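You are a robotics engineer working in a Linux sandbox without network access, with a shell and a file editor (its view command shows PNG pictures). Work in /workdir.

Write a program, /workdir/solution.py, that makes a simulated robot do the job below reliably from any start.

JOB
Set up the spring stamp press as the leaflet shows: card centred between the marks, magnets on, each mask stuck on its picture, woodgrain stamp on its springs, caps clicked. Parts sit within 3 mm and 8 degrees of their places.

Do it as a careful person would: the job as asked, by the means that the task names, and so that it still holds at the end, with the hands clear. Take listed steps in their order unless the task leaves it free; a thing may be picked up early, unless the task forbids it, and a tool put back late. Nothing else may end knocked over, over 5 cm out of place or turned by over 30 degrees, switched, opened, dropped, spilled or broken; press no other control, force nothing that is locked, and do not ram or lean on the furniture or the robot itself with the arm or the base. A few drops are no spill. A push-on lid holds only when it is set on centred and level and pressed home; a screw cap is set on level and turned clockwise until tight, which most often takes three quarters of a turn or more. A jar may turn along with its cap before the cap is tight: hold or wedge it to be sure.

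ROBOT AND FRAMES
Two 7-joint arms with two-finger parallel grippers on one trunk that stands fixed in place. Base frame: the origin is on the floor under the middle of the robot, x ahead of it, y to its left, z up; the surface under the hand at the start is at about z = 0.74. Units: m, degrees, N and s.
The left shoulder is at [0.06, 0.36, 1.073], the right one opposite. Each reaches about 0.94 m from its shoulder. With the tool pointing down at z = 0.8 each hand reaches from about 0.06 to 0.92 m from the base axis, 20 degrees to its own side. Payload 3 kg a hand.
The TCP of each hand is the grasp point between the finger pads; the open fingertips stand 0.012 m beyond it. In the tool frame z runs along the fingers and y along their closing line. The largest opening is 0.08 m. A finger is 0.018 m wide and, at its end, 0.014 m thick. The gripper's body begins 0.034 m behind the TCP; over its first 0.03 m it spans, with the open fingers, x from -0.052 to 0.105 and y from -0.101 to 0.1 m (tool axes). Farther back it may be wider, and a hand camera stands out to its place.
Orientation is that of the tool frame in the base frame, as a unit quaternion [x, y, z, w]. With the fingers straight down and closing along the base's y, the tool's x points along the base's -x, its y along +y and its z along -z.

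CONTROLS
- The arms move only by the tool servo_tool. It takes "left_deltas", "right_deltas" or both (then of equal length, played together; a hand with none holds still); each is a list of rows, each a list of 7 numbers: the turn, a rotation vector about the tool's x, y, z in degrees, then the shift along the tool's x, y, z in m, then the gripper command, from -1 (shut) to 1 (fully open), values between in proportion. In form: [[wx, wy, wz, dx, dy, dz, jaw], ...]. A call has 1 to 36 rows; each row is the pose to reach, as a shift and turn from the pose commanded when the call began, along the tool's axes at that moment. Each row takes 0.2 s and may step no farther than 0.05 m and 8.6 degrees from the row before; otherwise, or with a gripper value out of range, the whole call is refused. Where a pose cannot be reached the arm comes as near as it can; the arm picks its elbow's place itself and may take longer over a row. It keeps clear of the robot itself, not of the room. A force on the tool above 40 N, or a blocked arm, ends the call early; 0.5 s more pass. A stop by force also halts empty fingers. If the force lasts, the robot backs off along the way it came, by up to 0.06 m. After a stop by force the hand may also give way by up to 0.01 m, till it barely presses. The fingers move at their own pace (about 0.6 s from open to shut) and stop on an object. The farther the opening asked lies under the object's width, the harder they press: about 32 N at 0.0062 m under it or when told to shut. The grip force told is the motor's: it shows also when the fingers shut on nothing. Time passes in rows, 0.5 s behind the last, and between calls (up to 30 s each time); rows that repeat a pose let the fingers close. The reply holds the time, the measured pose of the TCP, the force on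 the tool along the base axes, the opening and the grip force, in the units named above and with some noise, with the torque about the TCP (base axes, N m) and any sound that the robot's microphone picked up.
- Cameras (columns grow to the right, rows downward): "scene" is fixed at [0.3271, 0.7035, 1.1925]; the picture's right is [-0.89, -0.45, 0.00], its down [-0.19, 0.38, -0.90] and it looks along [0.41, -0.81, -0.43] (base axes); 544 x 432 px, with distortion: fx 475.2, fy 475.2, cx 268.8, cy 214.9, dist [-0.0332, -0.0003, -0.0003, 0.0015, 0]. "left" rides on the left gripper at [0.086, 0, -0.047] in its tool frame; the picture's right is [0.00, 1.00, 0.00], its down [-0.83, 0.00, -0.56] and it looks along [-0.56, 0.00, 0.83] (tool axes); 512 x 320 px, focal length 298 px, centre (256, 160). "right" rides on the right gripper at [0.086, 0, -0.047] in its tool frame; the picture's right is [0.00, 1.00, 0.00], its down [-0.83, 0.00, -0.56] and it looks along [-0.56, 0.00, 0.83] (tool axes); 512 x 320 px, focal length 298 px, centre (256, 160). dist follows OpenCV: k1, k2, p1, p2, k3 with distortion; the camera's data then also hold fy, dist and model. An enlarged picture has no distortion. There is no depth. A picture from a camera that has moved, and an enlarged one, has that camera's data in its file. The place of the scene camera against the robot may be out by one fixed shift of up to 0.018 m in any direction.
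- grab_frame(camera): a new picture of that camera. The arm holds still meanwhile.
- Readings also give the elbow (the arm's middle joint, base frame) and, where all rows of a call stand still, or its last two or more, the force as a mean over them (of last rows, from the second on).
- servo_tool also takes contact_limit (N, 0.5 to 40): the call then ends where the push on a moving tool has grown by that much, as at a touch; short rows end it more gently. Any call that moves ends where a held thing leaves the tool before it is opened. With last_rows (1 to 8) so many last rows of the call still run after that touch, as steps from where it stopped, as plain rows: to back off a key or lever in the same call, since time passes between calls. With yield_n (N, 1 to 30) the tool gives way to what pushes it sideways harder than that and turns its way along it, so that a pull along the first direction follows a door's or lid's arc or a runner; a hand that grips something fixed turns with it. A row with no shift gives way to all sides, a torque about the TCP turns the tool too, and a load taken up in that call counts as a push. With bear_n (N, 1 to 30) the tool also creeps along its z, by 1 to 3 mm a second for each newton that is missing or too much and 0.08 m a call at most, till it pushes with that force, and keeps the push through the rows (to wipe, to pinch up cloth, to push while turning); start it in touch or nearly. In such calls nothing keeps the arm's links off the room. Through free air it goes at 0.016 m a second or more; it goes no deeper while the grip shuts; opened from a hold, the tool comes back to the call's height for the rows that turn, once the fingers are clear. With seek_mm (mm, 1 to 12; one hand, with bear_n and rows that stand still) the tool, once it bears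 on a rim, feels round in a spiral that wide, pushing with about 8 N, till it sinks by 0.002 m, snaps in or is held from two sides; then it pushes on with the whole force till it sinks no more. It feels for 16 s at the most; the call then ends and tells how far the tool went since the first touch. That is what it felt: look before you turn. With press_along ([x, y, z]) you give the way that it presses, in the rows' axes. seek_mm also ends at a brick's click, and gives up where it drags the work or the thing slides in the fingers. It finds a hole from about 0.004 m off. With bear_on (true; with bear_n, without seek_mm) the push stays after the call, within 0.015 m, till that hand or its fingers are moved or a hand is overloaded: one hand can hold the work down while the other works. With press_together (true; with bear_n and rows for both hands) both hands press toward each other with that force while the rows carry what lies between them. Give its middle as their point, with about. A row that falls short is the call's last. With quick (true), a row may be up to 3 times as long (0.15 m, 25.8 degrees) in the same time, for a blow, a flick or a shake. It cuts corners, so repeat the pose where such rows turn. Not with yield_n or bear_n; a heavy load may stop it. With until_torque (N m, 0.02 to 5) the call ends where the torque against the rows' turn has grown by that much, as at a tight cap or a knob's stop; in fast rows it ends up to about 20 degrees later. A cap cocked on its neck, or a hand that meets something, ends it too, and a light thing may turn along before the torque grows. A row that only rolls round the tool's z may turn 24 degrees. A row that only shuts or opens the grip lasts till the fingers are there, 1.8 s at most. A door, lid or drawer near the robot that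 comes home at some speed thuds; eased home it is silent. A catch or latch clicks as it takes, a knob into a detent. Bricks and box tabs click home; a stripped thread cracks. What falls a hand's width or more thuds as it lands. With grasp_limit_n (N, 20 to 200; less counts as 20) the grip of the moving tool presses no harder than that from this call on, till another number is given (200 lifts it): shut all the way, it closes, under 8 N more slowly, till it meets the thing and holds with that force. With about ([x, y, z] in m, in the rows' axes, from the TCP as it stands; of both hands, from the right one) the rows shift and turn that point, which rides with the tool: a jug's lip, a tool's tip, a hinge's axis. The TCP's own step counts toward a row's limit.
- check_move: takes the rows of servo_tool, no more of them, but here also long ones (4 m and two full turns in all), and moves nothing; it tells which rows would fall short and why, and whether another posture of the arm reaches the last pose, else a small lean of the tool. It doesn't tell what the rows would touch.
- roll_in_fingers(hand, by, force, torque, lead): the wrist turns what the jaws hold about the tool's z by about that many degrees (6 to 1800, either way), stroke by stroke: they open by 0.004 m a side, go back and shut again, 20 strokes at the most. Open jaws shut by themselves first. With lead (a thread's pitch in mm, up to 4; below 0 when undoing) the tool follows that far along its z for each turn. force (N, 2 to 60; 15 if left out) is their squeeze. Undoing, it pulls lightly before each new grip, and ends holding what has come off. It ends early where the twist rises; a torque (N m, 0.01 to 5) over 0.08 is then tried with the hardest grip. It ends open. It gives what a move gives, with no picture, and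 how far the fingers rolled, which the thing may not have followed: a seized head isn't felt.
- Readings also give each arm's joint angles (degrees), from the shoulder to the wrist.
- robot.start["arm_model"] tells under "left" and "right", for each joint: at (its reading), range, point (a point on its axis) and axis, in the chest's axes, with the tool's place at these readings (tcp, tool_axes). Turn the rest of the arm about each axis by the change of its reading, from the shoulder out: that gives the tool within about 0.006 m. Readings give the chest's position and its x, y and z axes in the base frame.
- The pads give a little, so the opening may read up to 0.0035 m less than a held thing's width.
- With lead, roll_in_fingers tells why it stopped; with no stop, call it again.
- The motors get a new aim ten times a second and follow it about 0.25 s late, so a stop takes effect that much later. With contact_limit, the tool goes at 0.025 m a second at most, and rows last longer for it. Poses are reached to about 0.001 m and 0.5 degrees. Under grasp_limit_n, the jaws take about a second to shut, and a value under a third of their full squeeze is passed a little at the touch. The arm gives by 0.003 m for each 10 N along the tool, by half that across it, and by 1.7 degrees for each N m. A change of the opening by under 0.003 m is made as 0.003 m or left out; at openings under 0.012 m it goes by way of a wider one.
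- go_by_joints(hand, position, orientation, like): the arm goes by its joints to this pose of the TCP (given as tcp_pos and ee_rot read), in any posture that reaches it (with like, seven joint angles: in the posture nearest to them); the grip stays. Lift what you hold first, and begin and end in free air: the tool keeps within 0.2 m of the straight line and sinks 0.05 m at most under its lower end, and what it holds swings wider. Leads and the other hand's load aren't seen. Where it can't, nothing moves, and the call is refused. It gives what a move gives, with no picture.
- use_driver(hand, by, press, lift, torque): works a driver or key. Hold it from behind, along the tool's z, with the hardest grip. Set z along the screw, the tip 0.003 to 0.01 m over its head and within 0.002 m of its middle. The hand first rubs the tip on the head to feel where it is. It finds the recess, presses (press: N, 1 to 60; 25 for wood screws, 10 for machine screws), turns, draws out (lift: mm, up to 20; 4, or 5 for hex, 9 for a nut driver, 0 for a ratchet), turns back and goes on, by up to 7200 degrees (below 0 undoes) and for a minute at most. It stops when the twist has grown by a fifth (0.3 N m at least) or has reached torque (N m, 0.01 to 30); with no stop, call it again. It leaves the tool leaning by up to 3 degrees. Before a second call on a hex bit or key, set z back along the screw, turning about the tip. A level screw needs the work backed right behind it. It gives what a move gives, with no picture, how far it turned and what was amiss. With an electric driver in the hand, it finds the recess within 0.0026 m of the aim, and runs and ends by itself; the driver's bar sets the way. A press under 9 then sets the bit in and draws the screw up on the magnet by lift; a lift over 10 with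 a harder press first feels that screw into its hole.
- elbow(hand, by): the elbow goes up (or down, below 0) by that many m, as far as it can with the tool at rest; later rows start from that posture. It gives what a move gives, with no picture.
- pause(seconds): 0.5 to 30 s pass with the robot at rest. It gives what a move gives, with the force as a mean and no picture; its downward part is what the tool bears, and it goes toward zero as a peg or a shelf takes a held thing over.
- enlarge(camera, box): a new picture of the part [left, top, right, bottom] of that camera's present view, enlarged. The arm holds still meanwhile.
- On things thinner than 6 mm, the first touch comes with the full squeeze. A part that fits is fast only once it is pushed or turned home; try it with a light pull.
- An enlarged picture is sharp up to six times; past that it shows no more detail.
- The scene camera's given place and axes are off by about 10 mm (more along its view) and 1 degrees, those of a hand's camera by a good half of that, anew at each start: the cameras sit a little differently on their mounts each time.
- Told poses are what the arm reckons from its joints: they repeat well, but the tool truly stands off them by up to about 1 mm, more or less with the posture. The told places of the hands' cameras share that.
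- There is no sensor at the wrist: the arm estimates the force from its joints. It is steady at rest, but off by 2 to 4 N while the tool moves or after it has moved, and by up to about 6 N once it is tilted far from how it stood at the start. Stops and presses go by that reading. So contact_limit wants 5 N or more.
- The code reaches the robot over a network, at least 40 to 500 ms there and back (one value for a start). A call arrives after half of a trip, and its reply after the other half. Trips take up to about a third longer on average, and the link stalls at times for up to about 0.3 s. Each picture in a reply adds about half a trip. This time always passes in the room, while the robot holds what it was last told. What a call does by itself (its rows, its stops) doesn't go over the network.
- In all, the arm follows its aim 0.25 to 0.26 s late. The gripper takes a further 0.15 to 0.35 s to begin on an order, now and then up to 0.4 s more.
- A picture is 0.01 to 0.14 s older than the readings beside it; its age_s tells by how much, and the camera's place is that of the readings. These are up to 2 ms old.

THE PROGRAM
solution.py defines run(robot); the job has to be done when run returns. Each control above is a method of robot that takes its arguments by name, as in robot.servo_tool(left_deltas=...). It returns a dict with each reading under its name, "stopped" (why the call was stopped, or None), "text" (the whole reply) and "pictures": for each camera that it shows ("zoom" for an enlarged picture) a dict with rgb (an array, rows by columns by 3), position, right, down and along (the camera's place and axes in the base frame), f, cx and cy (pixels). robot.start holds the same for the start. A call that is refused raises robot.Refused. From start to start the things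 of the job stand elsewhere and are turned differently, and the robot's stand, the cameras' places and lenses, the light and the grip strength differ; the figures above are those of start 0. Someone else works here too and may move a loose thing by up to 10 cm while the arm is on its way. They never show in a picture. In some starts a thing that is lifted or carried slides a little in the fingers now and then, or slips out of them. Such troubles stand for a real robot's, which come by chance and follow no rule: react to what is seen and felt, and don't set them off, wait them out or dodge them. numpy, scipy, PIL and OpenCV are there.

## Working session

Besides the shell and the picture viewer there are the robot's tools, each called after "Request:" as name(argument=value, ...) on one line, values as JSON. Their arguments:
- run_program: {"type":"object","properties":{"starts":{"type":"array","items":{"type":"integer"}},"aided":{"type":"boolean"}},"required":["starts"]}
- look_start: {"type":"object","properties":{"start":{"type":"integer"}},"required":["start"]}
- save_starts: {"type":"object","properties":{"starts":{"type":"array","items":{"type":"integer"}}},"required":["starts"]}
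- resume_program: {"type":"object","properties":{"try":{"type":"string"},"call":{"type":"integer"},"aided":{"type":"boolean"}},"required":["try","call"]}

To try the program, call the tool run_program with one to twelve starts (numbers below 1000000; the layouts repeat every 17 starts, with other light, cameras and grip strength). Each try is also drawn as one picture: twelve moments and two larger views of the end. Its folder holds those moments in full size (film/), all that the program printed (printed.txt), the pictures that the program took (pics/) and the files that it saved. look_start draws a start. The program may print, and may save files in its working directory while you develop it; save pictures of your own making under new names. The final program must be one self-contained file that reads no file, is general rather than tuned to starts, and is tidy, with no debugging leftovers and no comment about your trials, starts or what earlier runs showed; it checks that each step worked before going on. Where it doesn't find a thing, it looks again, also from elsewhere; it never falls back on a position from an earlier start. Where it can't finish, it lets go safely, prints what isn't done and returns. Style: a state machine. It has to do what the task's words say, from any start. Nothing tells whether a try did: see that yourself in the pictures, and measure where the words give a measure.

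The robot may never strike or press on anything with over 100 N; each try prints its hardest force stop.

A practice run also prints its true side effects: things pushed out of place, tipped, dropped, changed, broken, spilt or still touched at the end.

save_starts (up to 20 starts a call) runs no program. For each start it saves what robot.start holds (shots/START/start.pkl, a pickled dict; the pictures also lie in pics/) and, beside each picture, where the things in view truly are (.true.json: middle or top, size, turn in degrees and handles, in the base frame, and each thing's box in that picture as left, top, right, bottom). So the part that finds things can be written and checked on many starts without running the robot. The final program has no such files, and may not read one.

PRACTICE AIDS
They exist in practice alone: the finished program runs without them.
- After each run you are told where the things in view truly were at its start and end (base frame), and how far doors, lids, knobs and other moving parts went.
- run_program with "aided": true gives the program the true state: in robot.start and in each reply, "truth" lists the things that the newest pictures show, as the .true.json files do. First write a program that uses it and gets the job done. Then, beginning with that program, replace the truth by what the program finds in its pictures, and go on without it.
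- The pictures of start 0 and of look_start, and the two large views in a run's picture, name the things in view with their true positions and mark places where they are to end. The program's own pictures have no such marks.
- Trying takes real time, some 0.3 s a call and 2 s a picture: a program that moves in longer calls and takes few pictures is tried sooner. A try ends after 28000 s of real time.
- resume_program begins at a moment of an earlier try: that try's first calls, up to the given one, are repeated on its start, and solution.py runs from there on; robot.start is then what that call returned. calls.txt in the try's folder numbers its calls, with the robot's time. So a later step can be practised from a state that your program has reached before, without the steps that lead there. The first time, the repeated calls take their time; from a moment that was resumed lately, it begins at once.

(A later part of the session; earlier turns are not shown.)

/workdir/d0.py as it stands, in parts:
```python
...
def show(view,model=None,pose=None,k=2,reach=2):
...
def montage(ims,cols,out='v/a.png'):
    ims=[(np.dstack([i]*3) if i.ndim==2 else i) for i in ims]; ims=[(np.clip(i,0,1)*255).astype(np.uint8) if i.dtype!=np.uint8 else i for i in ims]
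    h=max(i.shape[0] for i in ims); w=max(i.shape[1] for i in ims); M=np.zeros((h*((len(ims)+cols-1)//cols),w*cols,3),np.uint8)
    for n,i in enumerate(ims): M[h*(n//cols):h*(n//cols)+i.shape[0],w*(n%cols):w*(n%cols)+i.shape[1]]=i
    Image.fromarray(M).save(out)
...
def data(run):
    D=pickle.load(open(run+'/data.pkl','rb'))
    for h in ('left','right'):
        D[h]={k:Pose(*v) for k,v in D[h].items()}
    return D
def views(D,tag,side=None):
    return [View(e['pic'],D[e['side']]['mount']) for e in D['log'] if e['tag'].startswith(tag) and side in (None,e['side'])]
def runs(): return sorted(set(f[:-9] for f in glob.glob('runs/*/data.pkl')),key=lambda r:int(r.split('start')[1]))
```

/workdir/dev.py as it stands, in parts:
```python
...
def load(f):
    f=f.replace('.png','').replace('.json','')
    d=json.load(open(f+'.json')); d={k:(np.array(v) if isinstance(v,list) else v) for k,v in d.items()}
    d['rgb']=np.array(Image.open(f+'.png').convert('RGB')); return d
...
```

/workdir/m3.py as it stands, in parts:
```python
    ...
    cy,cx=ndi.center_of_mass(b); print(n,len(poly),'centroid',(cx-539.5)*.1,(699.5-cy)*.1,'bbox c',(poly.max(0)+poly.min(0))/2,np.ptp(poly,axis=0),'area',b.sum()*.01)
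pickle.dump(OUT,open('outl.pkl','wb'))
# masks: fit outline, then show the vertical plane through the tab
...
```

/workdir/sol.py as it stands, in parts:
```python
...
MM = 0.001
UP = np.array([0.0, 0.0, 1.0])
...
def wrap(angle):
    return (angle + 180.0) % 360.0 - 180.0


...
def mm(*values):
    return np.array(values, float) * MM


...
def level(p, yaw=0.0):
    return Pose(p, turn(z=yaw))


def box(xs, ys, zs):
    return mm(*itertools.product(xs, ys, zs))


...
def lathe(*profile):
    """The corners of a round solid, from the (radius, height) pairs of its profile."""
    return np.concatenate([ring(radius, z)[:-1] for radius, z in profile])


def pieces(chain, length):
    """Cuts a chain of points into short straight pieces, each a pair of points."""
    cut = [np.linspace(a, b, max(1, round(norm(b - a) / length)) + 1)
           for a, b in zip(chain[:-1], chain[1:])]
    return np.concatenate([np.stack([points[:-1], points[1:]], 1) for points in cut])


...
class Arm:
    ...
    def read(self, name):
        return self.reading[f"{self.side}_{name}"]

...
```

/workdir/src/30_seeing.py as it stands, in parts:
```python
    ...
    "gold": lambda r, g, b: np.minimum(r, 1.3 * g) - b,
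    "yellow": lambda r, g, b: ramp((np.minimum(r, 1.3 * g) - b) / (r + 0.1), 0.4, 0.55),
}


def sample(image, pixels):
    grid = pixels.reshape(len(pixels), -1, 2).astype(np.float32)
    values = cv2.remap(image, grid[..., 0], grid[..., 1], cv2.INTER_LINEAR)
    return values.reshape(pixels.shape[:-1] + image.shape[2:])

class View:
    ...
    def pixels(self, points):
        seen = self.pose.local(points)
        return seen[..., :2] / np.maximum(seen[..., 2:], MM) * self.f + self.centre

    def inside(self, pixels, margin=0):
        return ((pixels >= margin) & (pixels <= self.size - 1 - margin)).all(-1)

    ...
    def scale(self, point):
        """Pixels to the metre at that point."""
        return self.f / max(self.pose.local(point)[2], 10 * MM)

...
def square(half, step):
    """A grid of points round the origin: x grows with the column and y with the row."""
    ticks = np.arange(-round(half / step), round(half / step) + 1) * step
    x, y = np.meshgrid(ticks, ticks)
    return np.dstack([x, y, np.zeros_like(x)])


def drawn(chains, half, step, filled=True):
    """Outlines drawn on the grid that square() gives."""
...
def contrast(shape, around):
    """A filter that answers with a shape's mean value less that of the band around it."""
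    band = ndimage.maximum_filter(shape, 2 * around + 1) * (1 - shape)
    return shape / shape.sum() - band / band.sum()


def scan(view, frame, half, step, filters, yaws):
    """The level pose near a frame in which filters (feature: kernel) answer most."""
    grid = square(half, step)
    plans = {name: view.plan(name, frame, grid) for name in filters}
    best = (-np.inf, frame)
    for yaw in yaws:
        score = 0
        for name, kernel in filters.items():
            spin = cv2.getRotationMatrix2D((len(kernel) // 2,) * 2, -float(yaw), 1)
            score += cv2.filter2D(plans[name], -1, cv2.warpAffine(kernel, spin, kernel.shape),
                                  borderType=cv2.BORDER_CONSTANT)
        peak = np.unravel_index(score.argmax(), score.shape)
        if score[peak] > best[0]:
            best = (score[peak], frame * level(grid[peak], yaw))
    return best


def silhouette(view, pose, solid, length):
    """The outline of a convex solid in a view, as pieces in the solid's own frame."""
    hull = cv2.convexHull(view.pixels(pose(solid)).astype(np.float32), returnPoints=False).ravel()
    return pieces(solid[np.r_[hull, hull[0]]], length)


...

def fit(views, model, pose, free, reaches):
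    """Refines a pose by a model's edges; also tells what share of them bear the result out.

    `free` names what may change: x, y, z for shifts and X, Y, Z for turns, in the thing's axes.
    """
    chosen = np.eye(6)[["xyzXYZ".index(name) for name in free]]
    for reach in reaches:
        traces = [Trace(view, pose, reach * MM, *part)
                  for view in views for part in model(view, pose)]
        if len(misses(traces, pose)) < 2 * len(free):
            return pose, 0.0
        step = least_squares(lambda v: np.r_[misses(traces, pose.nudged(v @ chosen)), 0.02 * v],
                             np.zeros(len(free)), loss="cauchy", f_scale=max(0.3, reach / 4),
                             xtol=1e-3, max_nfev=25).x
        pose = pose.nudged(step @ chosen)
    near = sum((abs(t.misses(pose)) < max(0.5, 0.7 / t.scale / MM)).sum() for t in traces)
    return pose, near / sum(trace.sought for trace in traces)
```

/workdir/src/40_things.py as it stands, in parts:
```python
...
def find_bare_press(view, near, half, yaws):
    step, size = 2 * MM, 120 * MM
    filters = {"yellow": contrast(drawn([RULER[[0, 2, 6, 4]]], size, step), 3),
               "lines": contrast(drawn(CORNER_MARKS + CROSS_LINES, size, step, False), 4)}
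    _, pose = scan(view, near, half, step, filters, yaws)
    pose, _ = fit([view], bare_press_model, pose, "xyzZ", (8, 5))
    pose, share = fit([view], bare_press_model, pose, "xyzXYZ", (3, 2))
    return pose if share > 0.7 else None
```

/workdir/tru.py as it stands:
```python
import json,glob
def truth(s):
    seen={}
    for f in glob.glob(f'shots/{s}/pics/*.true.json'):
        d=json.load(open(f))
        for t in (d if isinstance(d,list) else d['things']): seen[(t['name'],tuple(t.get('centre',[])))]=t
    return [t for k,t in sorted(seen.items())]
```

View /workdir/v/a.png

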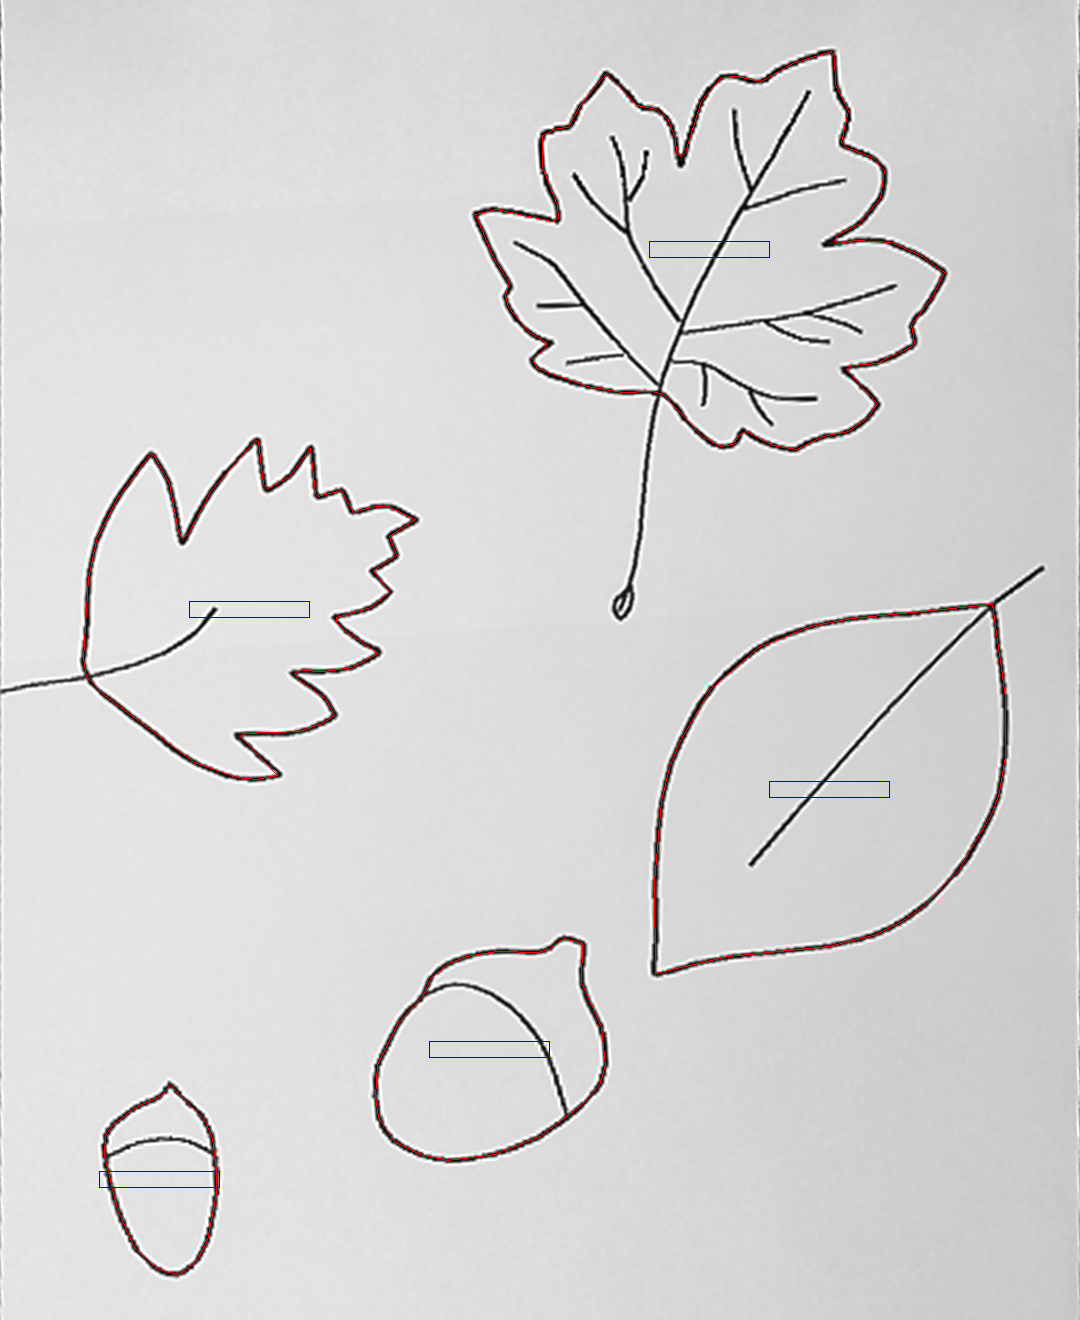

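```bash
cd /workdir; python3 - <<'E'
import pickle,numpy as np,cv2,textwrap,re
O=pickle.load(open('outl.pkl','rb'))
org={'maple':(17,40),'birch':(-29,4),'beech':(29,-14),'large':(-5,-40),'small':(-38,-53)}
vein={'beech':[150,174,40,60,-78,-74],'birch':[-155,-65,-85,-43,-35,0],'maple':[-48,-143,-23,-70,43,60,100,157],'large':[-58,58,-35,65,5,53,45,13,74,-56],'small':[-45,27,-20,37,5,41,30,37,48,28]}
out='MASKS = [\n'
for n in ('beech','birch','maple','small','large'):
    p=O[n]-org[n]
    if n in('birch','maple'): p=cv2.approxPolyDP(p.astype(np.float32),.35,True)[:,0]
    L=np.round(p*10).astype(int).ravel().tolist()
    name={'small':'small acorn','large':'large acorn'}.get(n,n)
    out+=f'    Mask("{name} mask", {org[n]}, {vein[n]},\n'+textwrap.fill(str(L)+'),',99,initial_indent=' '*9,subsequent_indent=' '*10)+'\n'
out+=']\n'
open('masks.txt','w').write(out)
s=open('src/30_seeing.py').read()
s=s.replace('''0.4, 0.55),
}''','''0.4, 0.55),
    "dark": lambda r, g, b: -np.log(np.maximum(np.maximum(r, g), b) + 0.05),
    "paper": lambda r, g, b: 2 * np.minimum(np.minimum(r, g), b) - np.maximum(np.maximum(r, g), b),
    "blue": lambda r, g, b: b - 0.75 * r,
    "red": lambda r, g, b: (r - g - abs(g - b)) / (r + 0.15),
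    "ochre": lambda r, g, b: (np.minimum(r, 1.3 * g) - b) / (r + 0.1),
    "pale": lambda r, g, b: (np.minimum(r, b) + 0.02) / (np.maximum(np.maximum(r, g), b) + 0.02),
}''')
a=s.index('def scan('); b=s.index('def silhouette')
s=s[:a]+'''def peaks(score, grid, apart, count):
    """The grid points of a score's highest separate peaks, the highest first."""
    rows, columns = np.nonzero(score == cv2.dilate(score, np.ones((apart, apart), np.uint8)))
    order = np.argsort(-score[rows, columns])[:count]
    return [grid[rows[k], columns[k]] for k in order
            if score[rows[k], columns[k]] > 0.4 * score.max()]


def scan(view, frame, half, step, filters, yaws):
    """For each yaw, the pose near a frame in which filters (feature: kernel) answer most."""
    grid = square(half, step)
    plans = {name: view.plan(name, frame, grid) for name in filters}
    found = []
    for yaw in yaws:
        score = 0
        for name, kernel in filters.items():
            spin = cv2.getRotationMatrix2D((len(kernel) // 2,) * 2, -float(yaw), 1)
            score += cv2.filter2D(plans[name], -1, cv2.warpAffine(kernel, spin, kernel.shape))
        peak = np.unravel_index(score.argmax(), score.shape)
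        found.append((score[peak], frame * level(grid[peak], yaw)))
    return [pose for _, pose in sorted(found, key=lambda pair: -pair[0])]


'''+s[b:]
open('src/30_seeing.py','w').write(s)
s=open('src/40_things.py').read()
s=s.replace("_, pose = scan(view, near, half, step, filters, yaws)","pose = scan(view, near, half, step, filters, yaws)[0]")
s+='''

def hidden(view, pose, outline, solid, margin):
    """Which pieces of an outline a view shows within the outline of a solid."""
    hull = cv2.convexHull(view.pixels(pose(solid)).astype(np.float32))
    least = -margin * view.scale(pose.p)
    return np.array([max(cv2.pointPolygonTest(hull, tuple(end), True) for end in ends) > least
                     for ends in view.pixels(pose(outline))])


class Round:
    """A small round part that stands upright; its origin is the middle of its foot."""

    def __init__(self, name, feature, profile, contrast_needed):
        self.name, self.feature, self.least = name, feature, contrast_needed
        self.solid = lathe(*profile)
        self.radius, self.height = self.solid[:, 0].max(), self.solid[:, 2].max()

    def model(self, view, pose):
        return [(silhouette(view, pose, self.solid, 4 * MM), self.feature, "edge", self.least)]

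    def guesses(self, view, near, half):
        step = MM
        grid = square(half, step)
        plans = [cv2.GaussianBlur(view.plan(self.feature, near, grid + UP * z), (0, 0), 1.5)
                 for z in np.linspace(self.solid[:, 2].min(), self.height, 3)]
        disc = drawn([self.solid[:24]], self.radius + 8 * MM, step)
        score = cv2.filter2D(np.min(plans, 0), -1, contrast(disc, 5))
        score *= view.inside(view.pixels(near(grid)), 8)
        return [level(near(point)) for point in peaks(score, grid, 21, 8)]

    def settle(self, views, guess):
        pose, _ = fit(views, self.model, guess, "xy", (5, 3))
        return fit(views, self.model, pose, "xyz", (2, 1.5))


class Mask:
    """A blue sheet with an upright tab at its origin; its shape is in tenths of a millimetre."""

    TAB = box((-6, 6), (-0.8, 0.8), (0, 16.4))

    def __init__(self, name, place, vein, outline):
        self.name, self.place = name, mm(*place, 0)
        self.vein, self.outline = (np.c_[np.reshape(points, (-1, 2)), np.zeros(len(points) // 2)]
                                   * 0.1 * MM for points in (vein, outline + outline[:2]))
        self.area = cv2.contourArea(self.outline[:, :2].astype(np.float32))

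    def model(self, view, pose):
        rim, vein = pieces(self.outline, 2 * MM), pieces(self.vein, 2 * MM)
        rim, vein = (part[~hidden(view, pose, part, self.TAB, 0.5 * MM)] for part in (rim, vein))
        return [(rim, "blue", "edge", 0.03), (vein, "dark", "line", 0.04),
                (silhouette(view, pose, self.TAB, 3 * MM), "colour", "change", 0.03)]

    @staticmethod
    def patches(view, near, half):
        """The places and areas of all light blue patches of about a mask's size."""
        step = MM
        grid = square(half, step)
        plan = cv2.GaussianBlur(view.plan("blue", near, grid), (0, 0), 1)
        plan = cv2.morphologyEx(plan, cv2.MORPH_TOPHAT, np.ones((41, 41), np.uint8))
        _, _, stats, middles = cv2.connectedComponentsWithStats(
            (plan > 0.5 * np.sort(plan, None)[-60]).astype(np.uint8))
        return [(level(near(grid[round(row), round(column)])), area * step ** 2)
                for (column, row), (_, _, width, height, area) in zip(middles, stats)
                if area > 70 and max(width, height) < 110]

    def guesses(self, view, near, half):
        patches = self.patches(view, near, half)
        patches.sort(key=lambda patch: abs(np.log(patch[1] / (self.area + 50 * MM ** 2))))
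        return [pose for pose, _ in patches]

    def settle(self, views, guess):
        step = 0.5 * MM
        kernel = contrast(drawn([self.outline], 30 * MM, step), 5)
        tries = []
        for pose in scan(views[0], guess, 38 * MM, step, {"blue": kernel}, range(0, 360, 6)):
            if len(tries) < 4 and all(abs(wrap(pose.yaw - other.yaw)) > 15 for other in tries):
                tries.append(pose)
        tries += [tries[0] * level((0, 0, 0), 180)]
        results = [fit(views, self.model, fit(views, self.model, pose, "xyzZ", (2.5, 1.5))[0],
                       "xyzZ", (0.8,), 0.3) for pose in tries]
        return max(results, key=lambda result: result[1])


class Card:
    """The card; its origin is the middle of its printed face."""

    name = "card"
    CORNERS = mm((54, 70, 0), (-54, 70, 0), (-54, -70, 0), (54, -70, 0), (54, 70, 0))

    def model(self, view, pose):
        rim = pieces(self.CORNERS, 7 * MM)
        rim = rim[norm(abs(rim.mean(1)) - mm(54, 70, 0), axis=1) > 17 * MM]
        return [(rim, "white", "edge", 0.08)]

    def guesses(self, view, near, half):
        step = 3 * MM
        kernel = contrast(drawn([self.CORNERS], 105 * MM, step), 4)
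        return scan(view, near, half, step, {"paper": kernel}, range(0, 180, 4))[:1]

    def settle(self, views, guess):
        pose, _ = fit(views, self.model, guess, "xyzZ", (10, 5))
        pose, share = fit(views, self.model, pose, "xyzZ", (2, 1.5))
        ink = np.concatenate([pieces(mask.outline + mask.place, MM)[:, 0] for mask in MASKS])
        ways = [pose, pose * level((0, 0, 0), 180)]
        darkness = [views[0].plan("dark", way, ink[:, None]).mean() for way in ways]
        return ways[np.argmax(darkness)], share


CARD = Card()
MAGNET = Round("magnet", "red", [(6.5, 4), (6.5, 18.8), (5.5, 20)], 0.12)
SPRING = Round("spring", "paper", [(6.8, 0.5), (6.8, 31.5)], 0.04)
CAP = Round("cap", "ochre", [(9, 0), (9, 16.8), (8, 18)], 0.08)
'''+out
open('src/40_things.py','w').write(s)
s=open('src/30_seeing.py').read()
s=s.replace("def fit(views, model, pose, free, reaches):","def fit(views, model, pose, free, reaches, within=0.5):").replace("max(0.5, 0.7 / t.scale / MM)","max(within, 0.7 / t.scale / MM)")
open('src/30_seeing.py','w').write(s)
E
./build; cat > t5.py <<'E'
from d0 import *
ims=[]
def err(p,t): return '%5.1f %5.1f z%.1f'%(*((p.p[:2]-t['centre'][:2])*1e3),p.p[2]*1e3)
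for r in runs():
  D=data(r); s=r[9:]+' '
  t=D['truth']['stamped card panel'][0]; v=views(D,'card')[0]
  p,sh=CARD.settle([v],CARD.guesses(v,level((.58,.15,.765)),.3)[0]); s+='card %s yaw%.1f sh%.2f'%(err(p,t),wrap(p.yaw-t['yaw']),sh); print(s)
  v=views(D,'masks')[0]; s='   '
  for m in MASKS:
    t=D['truth']['blue '+m.name][0]; G=m.guesses(v,level((.78,.2,.7476)),.2); k=np.argmin([norm(g.p[:2]-t['centre'][:2]) for g in G])
    z=views(D,'mask:blue '+m.name)[0]; t0=time.time(); p,sh=m.settle([z],G[k]); e=wrap(p.yaw-t['yaw'])
    s+='| %d/%d %s y%.0f %.2f '%(k,len(G),err(p,t),e,sh)
    if (sh<.7 or abs(e)>3) and len(ims)<12: ims.append(show(z,m.model,p,1,.8))
  print(s,'%.1fs'%(time.time()-t0))
montage(ims,3)
E
python3 t5.py
```

```text
start0 card  11.1  -3.4 z734.8 yaw-5.5 sh0.00
   | 2/6   6.3  -0.2 z738.4 y-0 0.24 | 3/6   4.3   2.2 z741.8 y2 0.31 | 0/6   9.6  -6.0 z735.3 y-1 0.29 | 5/6  49.1 -24.3 z741.2 y19 0.29 | 5/6   1.4   1.1 z741.4 y2 0.34  0.5s
start1 card  12.5  -7.8 z729.0 yaw1.7 sh0.13
   | 1/10   5.3  -0.2 z736.8 y-2 0.24 | 2/10   1.3   1.4 z743.0 y-3 0.33 | 0/10   4.4  -2.5 z738.1 y173 0.21 | 1/10   2.9  -2.9 z734.4 y-2 0.49 | 0/10   1.1   0.7 z743.5 y177 0.32  0.4s
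start2 card   1.0   0.0 z765.0 yaw-2.0 sh0.00
   | 0/11   5.8  -1.9 z739.6 y0 0.31 | 0/11   3.3   0.2 z745.1 y3 0.26 | 1/11   4.4  -2.7 z741.4 y177 0.18 | 0/11   4.1  -4.2 z736.4 y-1 0.41 | 0/11   0.7  -0.9 z747.2 y-4 0.35  0.4s
start4 card  12.0  -9.9 z729.6 yaw2.4 sh0.13
   | 0/8   5.0  -1.8 z741.1 y0 0.31 | 1/8   2.3  -0.2 z743.6 y-4 0.32 | 0/8   2.6  -1.9 z745.7 y-0 0.31 | 0/8   7.4 -11.2 z724.9 y-177 0.47 | 0/8   0.8  -0.4 z746.8 y-6 0.32  0.4s
start6 card  14.5   1.5 z750.8 yaw3.5 sh0.20
   | 1/9   3.8  -1.4 z740.1 y-0 0.28 | 3/9   0.5  -0.2 z743.7 y-5 0.33 | 0/9   4.7  -3.9 z737.3 y173 0.23 | 4/9  -0.1  -0.9 z745.4 y-2 0.49 | 1/9   3.1   0.0 z736.5 y1 0.32  0.4s
start7 card  -0.0  -1.0 z765.0 yaw1.0 sh0.00
   | 0/11   2.6  -0.5 z743.1 y0 0.31 | 2/11   0.9  -0.1 z745.1 y-3 0.31 | 0/11   2.1  -0.5 z744.7 y-0 0.27 | 0/11   2.1  -1.8 z738.6 y0 0.44 | 1/11  -4.6  -1.4 z758.0 y-7 0.33  0.4s
start8 card   0.8   2.5 z773.2 yaw-172.1 sh0.26
   | 0/13   3.7   0.2 z742.0 y0 0.29 | 0/13   7.5   3.8 z736.5 y3 0.30 | 0/13   2.8  -0.6 z744.0 y0 0.64 | 0/13   4.9  -4.8 z730.2 y-178 0.50 | 0/13  -1.9  -0.8 z752.2 y-9 0.34  0.3s
start9 card  -7.3  -4.0 z747.0 yaw12.8 sh0.00
   | 1/11  11.5  -5.0 z732.0 y-3 0.20 | 0/11   8.9   0.3 z737.4 y-1 0.28 | 0/11  12.9 -11.6 z728.6 y151 0.20 | 1/11   4.2  -5.3 z737.4 y-1 0.49 | 1/11   0.4  -1.3 z746.2 y179 0.34  0.4s
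start10 card  38.5  -8.2 z728.9 yaw-167.7 sh0.00
   | 1/9   5.3   0.5 z738.8 y-0 0.27 | 0/9  13.2   7.7 z725.3 y-0 0.23 | 0/9  -5.6   5.7 z755.3 y1 0.21 | 1/9   2.9  -1.3 z734.7 y-1 0.43 | 0/9  -1.6   0.8 z751.5 y-9 0.33  0.4s
start12 card   1.0   1.0 z765.0 yaw0.0 sh0.00
   | 0/13   3.8  -0.5 z741.9 y0 0.30 | 0/13   3.1   1.5 z742.8 y4 0.30 | 0/13   2.5  -1.3 z744.1 y-0 0.22 | 2/13   4.8  -3.5 z731.3 y1 0.51 | 0/13   1.7   0.8 z743.1 y-3 0.34  0.4s
start13 card  28.6  -6.8 z732.6 yaw-3.2 sh0.19
   | 1/9   9.5   0.1 z732.2 y0 0.24 | 2/9   3.1   2.3 z739.6 y3 0.32 | 0/9   0.8   0.1 z743.2 y-3 0.24 | 0/9  -1.5   0.2 z744.5 y-2 0.48 | 2/9  -1.6   0.6 z746.9 y2 0.38  0.4s
start14 card  12.8  -7.9 z728.8 yaw2.4 sh0.13
   | 1/10   3.7  -0.7 z742.6 y-0 0.30 | 0/10   4.0   2.2 z741.9 y2 0.29 | 0/10  -0.2   0.7 z748.2 y15 0.22 | 0/10   2.7  -2.2 z739.0 y1 0.41 | 3/10   4.5   1.0 z728.9 y-179 0.36  0.4s
start15 card  -3.7  -9.1 z752.1 yaw0.1 sh0.28
   | 1/9   4.7  -0.7 z739.8 y0 0.26 | 1/9   0.6   0.4 z744.9 y-4 0.32 | 0/9   6.8  -4.2 z733.0 y-5 0.21 | 0/9   0.7  -1.7 z741.3 y1 0.56 | 1/9   3.5   0.8 z731.3 y0 0.28  0.5s
```

```bash
cd /workdir; ls; ls src x runs; wc -l src/*
```

```text
build
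cal6.pkl
card.npy
d0.py
dev.py
e1.py
e2.py
e3.py
e4.py
lib0.py
m1.py
m2.py
m3.py
m4.py
m5.py
m6.py
masks.pkl
masks.txt
outl.pkl
pics
runs
shots
sol.py
solution.py
src
start0
t1.py
t2.py
t3.py
t4.py
t5.py
tile.py
tru.py
v
x
runs:
002_start1
003_start6
004_start6
005_start6
006_start6
007_start6
008_start6
009_start4
009_start8
010_start0
010_start1
010_start10
010_start12
010_start13
010_start14
010_start15
010_start2
010_start6
010_start7
010_start9

src:
10_head.py
20_geometry.py
30_seeing.py
40_things.py
50_calibration.py
60_arm.py

x:
collect.py
   20 src/10_head.py
   81 src/20_geometry.py
  194 src/30_seeing.py
  162 src/40_things.py
   47 src/50_calibration.py
  136 src/60_arm.py
  640 total
```

```bash
cd /workdir; cat src/10_head.py src/20_geometry.py src/30_seeing.py
```

```text
"""Sets up the spring stamp press as its leaflet shows.

Lengths are in metres and angles in degrees; the shapes of things are written in millimetres.
The frame of the press lies in the middle of its platen, x to the right, y to the far post.
"""
import itertools

import cv2
import numpy as np
from numpy.linalg import norm
from scipy import ndimage
from scipy.optimize import least_squares
from scipy.spatial.transform import Rotation

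MM = 0.001
UP = np.array([0.0, 0.0, 1.0])


class Trouble(Exception):
    """A step did not work."""
# ---------------------------------------------------------------- geometry

def turn(x=0.0, y=0.0, z=0.0):
    return Rotation.from_rotvec([x, y, z], degrees=True).as_matrix()


def turn_of(matrix):
    return Rotation.from_matrix(matrix).as_rotvec(degrees=True)


def wrap(angle):
    return (angle + 180.0) % 360.0 - 180.0


def heading(vector):
    return np.degrees(np.arctan2(vector[1], vector[0]))


def mm(*values):
    return np.array(values, float) * MM


class Pose:
    """A frame. Calling it carries points from that frame into its parent frame."""

    def __init__(self, p=(0.0, 0.0, 0.0), axes=None):
        self.p = np.array(p, float)
        self.axes = np.eye(3) if axes is None else axes

    def __call__(self, points):
        return np.asarray(points) @ self.axes.T + self.p

    def __mul__(self, other):
        return Pose(self(other.p), self.axes @ other.axes)

    def local(self, points):
        return (np.asarray(points) - self.p) @ self.axes

    def inverse(self):
        return Pose(-self.p @ self.axes, self.axes.T)

    def shifted(self, shift):
        return Pose(self.p + shift, self.axes)

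    def nudged(self, step):
        """Shifted along (mm) and turned about (degrees) its own axes."""
        return self * Pose(np.asarray(step[:3]) * MM, turn(*step[3:]))

    @property
    def yaw(self):
        return heading(self.axes[:, 0])

    @property
    def tilt(self):
        return np.degrees(np.arccos(np.clip(self.axes[2, 2], -1, 1)))


def level(p, yaw=0.0):
    return Pose(p, turn(z=yaw))


def box(xs, ys, zs):
    return mm(*itertools.product(xs, ys, zs))


def ring(radius, z, centre=(0.0, 0.0), count=24):
    angle = np.linspace(0, 2 * np.pi, count + 1)
    return np.c_[centre[0] + radius * np.cos(angle), centre[1] + radius * np.sin(angle),
                 np.full(count + 1, z)] * MM


def lathe(*profile):
    """The corners of a round solid, from the (radius, height) pairs of its profile."""
    return np.concatenate([ring(radius, z)[:-1] for radius, z in profile])


def pieces(chain, length):
    """Cuts a chain of points into short straight pieces, each a pair of points."""
    cut = [np.linspace(a, b, max(1, round(norm(b - a) / length)) + 1)
           for a, b in zip(chain[:-1], chain[1:])]
    return np.concatenate([np.stack([points[:-1], points[1:]], 1) for points in cut])
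# ---------------------------------------------------------------- pictures

def ramp(value, low, high):
    return np.clip((value - low) / (high - low), 0, 1)


def thin_bright(image):
    return cv2.morphologyEx(image, cv2.MORPH_TOPHAT, np.ones((7, 7), np.uint8))


FEATURES = {
    "white": lambda r, g, b: np.minimum(np.minimum(r, g), b),
    "lines": lambda r, g, b: ramp(thin_bright(np.minimum(r, b)), 0.02, 0.2),
    "gold": lambda r, g, b: np.minimum(r, 1.3 * g) - b,
    "yellow": lambda r, g, b: ramp((np.minimum(r, 1.3 * g) - b) / (r + 0.1), 0.4, 0.55),
    "dark": lambda r, g, b: -np.log(np.maximum(np.maximum(r, g), b) + 0.05),
    "paper": lambda r, g, b: 2 * np.minimum(np.minimum(r, g), b) - np.maximum(np.maximum(r, g), b),
    "blue": lambda r, g, b: b - 0.75 * r,
    "red": lambda r, g, b: (r - g - abs(g - b)) / (r + 0.15),
    "ochre": lambda r, g, b: (np.minimum(r, 1.3 * g) - b) / (r + 0.1),
    "pale": lambda r, g, b: (np.minimum(r, b) + 0.02) / (np.maximum(np.maximum(r, g), b) + 0.02),
}


def sample(image, pixels):
    grid = pixels.reshape(len(pixels), -1, 2).astype(np.float32)
    values = cv2.remap(image, grid[..., 0], grid[..., 1], cv2.INTER_LINEAR)
    return values.reshape(pixels.shape[:-1] + image.shape[2:])


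class View:
    """A picture of a hand camera, with the camera's place corrected by its mount."""

    def __init__(self, picture, mount):
        axes = np.c_[picture["right"], picture["down"], picture["along"]]
        self.told = Pose(picture["position"], Rotation.from_matrix(axes).as_matrix())
        self.pose = self.told * mount
        self.f = picture["f"]
        self.centre = np.array([picture["cx"], picture["cy"]]) - 0.5
        self.rgb = np.asarray(picture["rgb"], np.float32) / 255
        self.size = np.array(self.rgb.shape[1::-1])
        self.features = {"colour": self.rgb}

    def feature(self, name):
        if name not in self.features:
            self.features[name] = FEATURES[name](*cv2.split(self.rgb))
        return self.features[name]

    def pixels(self, points):
        seen = self.pose.local(points)
        return seen[..., :2] / np.maximum(seen[..., 2:], MM) * self.f + self.centre

    def inside(self, pixels, margin=0):
        return ((pixels >= margin) & (pixels <= self.size - 1 - margin)).all(-1)

    def rays(self, pixels):
        flat = (np.asarray(pixels, float) - self.centre) / self.f
        return np.concatenate([flat, np.ones_like(flat[..., :1])], -1) @ self.pose.axes.T

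    def at_height(self, pixels, z):
        rays = self.rays(pixels)
        return self.pose.p + rays * (z - self.pose.p[2]) / rays[..., 2:]

    def scale(self, point):
        """Pixels to the metre at that point."""
        return self.f / max(self.pose.local(point)[2], 10 * MM)

    def plan(self, feature, frame, grid):
        """A feature as it would look from above, on a grid of points of that frame."""
        return sample(self.feature(feature), self.pixels(frame(grid)))


def square(half, step):
    """A grid of points round the origin: x grows with the column and y with the row."""
    ticks = np.arange(-round(half / step), round(half / step) + 1) * step
    x, y = np.meshgrid(ticks, ticks)
    return np.dstack([x, y, np.zeros_like(x)])


def drawn(chains, half, step, filled=True):
    """Outlines drawn on the grid that square() gives."""
    middle = round(half / step)
    canvas = np.zeros((2 * middle + 1,) * 2, np.uint8)
    for chain in chains:
        corners = [np.round((chain[:, :2] / step + middle) * 16).astype(np.int32)]
        if filled:
            cv2.fillPoly(canvas, corners, 255, cv2.LINE_8, 4)
        else:
            cv2.polylines(canvas, corners, False, 255, 1, cv2.LINE_AA, 4)
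    return canvas.astype(np.float32) / 255


def contrast(shape, around):
    """A filter that answers with a shape's mean value less that of the band around it."""
    band = ndimage.maximum_filter(shape, 2 * around + 1) * (1 - shape)
    return shape / shape.sum() - band / band.sum()


def peaks(score, grid, apart, count):
    """The grid points of a score's highest separate peaks, the highest first."""
    rows, columns = np.nonzero(score == cv2.dilate(score, np.ones((apart, apart), np.uint8)))
    order = np.argsort(-score[rows, columns])[:count]
    return [grid[rows[k], columns[k]] for k in order
            if score[rows[k], columns[k]] > 0.4 * score.max()]


def scan(view, frame, half, step, filters, yaws):
    """For each yaw, the pose near a frame in which filters (feature: kernel) answer most."""
    grid = square(half, step)
    plans = {name: view.plan(name, frame, grid) for name in filters}
    found = []
    for yaw in yaws:
        score = 0
        for name, kernel in filters.items():
            spin = cv2.getRotationMatrix2D((len(kernel) // 2,) * 2, -float(yaw), 1)
            score += cv2.filter2D(plans[name], -1, cv2.warpAffine(kernel, spin, kernel.shape))
        peak = np.unravel_index(score.argmax(), score.shape)
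        found.append((score[peak], frame * level(grid[peak], yaw)))
    return [pose for _, pose in sorted(found, key=lambda pair: -pair[0])]


def silhouette(view, pose, solid, length):
    """The outline of a convex solid in a view, as pieces in the solid's own frame."""
    hull = cv2.convexHull(view.pixels(pose(solid)).astype(np.float32), returnPoints=False).ravel()
    return pieces(solid[np.r_[hull, hull[0]]], length)


class Trace:
    """Where a view shows pieces of a thing's outline, sought to both sides of their places.

    An "edge" has more of the feature inside than outside, a "line" is a thin stripe of it
    and a "change" is a step of either sign.
    """

    def __init__(self, view, pose, reach, outline, feature, kind="edge", least=0.06):
        outline = outline[view.inside(view.pixels(pose(outline)), 3).all(1)]
        self.view, self.sought = view, len(outline)
        self.points, self.normals, self.found = np.zeros((0, 3)), np.zeros((0, 2)), np.zeros((0, 2))
        self.scale = view.scale(pose(outline.mean((0, 1))) if len(outline) else pose.p)
        if not len(outline):
            return
        ends = view.pixels(pose(outline))
        along = ends[:, 1] - ends[:, 0]
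        normals = along[:, ::-1] * (1, -1) / (norm(along, axis=1, keepdims=True) + 1e-9)
        width = 2 * max(0.9, self.scale * (0.4 if kind == "line" else 0.15) * MM)
        span, pad = int(2 * max(reach * self.scale, 2)), int(3 * width)
        offsets = np.arange(-span - pad, span + pad + 1) / 2
        feet = ends[:, :1] + along[:, None] * np.linspace(0.1, 0.9, 5)[:, None]
        grid = feet[:, :, None] + normals[:, None, None] * offsets[:, None]
        profile = sample(view.feature(feature), np.clip(grid, 0, view.size - 1)).mean(1)
        order = 2 if kind == "line" else 1
        answer = -ndimage.gaussian_filter1d(profile, width, 1, order) * 2.5 * width ** order
        if kind == "change":
            answer = norm(answer.reshape(len(ends), len(offsets), -1), axis=2)
        answer, offsets = answer[:, pad:-pad], offsets[pad:-pad]
        k = (answer * (1 - 0.5 * (2 * offsets / span) ** 2))[:, 1:-1].argmax(1) + 1
        rows = np.arange(len(k))
        for _ in range(3):
            k = np.clip(k + np.sign(answer[rows, k + 1] - answer[rows, k - 1]).astype(int)
                        * (np.maximum(answer[rows, k + 1], answer[rows, k - 1]) > answer[rows, k]),
                        1, len(offsets) - 2)
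        before, peak, after = (answer[rows, k + side] for side in (-1, 0, 1))
        keep = (peak > least) & (peak >= np.maximum(before, after))
        shift = offsets[k] + (after - before) / (4 * (2 * peak - before - after) + 1e-9)
        self.points, self.normals = outline.mean(1)[keep], normals[keep]
        self.found = (ends.mean(1) + normals * shift[:, None])[keep]

    def misses(self, pose):
        """How far (mm) the outline in that pose lies from what was found."""
        apart = self.view.pixels(pose(self.points)) - self.found
        return (apart * self.normals).sum(1) / self.scale / MM


def misses(traces, pose):
    return np.concatenate([trace.misses(pose) for trace in traces])


def fit(views, model, pose, free, reaches, within=0.5):
    """Refines a pose by a model's edges; also tells what share of them bear the result out.

    `free` names what may change: x, y, z for shifts and X, Y, Z for turns, in the thing's axes.
    """
    chosen = np.eye(6)[["xyzXYZ".index(name) for name in free]]
    for reach in reaches:
        traces = [Trace(view, pose, reach * MM, *part)
                  for view in views for part in model(view, pose)]
        if len(misses(traces, pose)) < 2 * len(free):
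            return pose, 0.0
        step = least_squares(lambda v: np.r_[misses(traces, pose.nudged(v @ chosen)), 0.02 * v],
                             np.zeros(len(free)), loss="cauchy", f_scale=max(0.3, reach / 4),
                             xtol=1e-3, max_nfev=25).x
        pose = pose.nudged(step @ chosen)
    near = sum((abs(t.misses(pose)) < max(within, 0.7 / t.scale / MM)).sum() for t in traces)
    return pose, near / sum(trace.sought for trace in traces)
```

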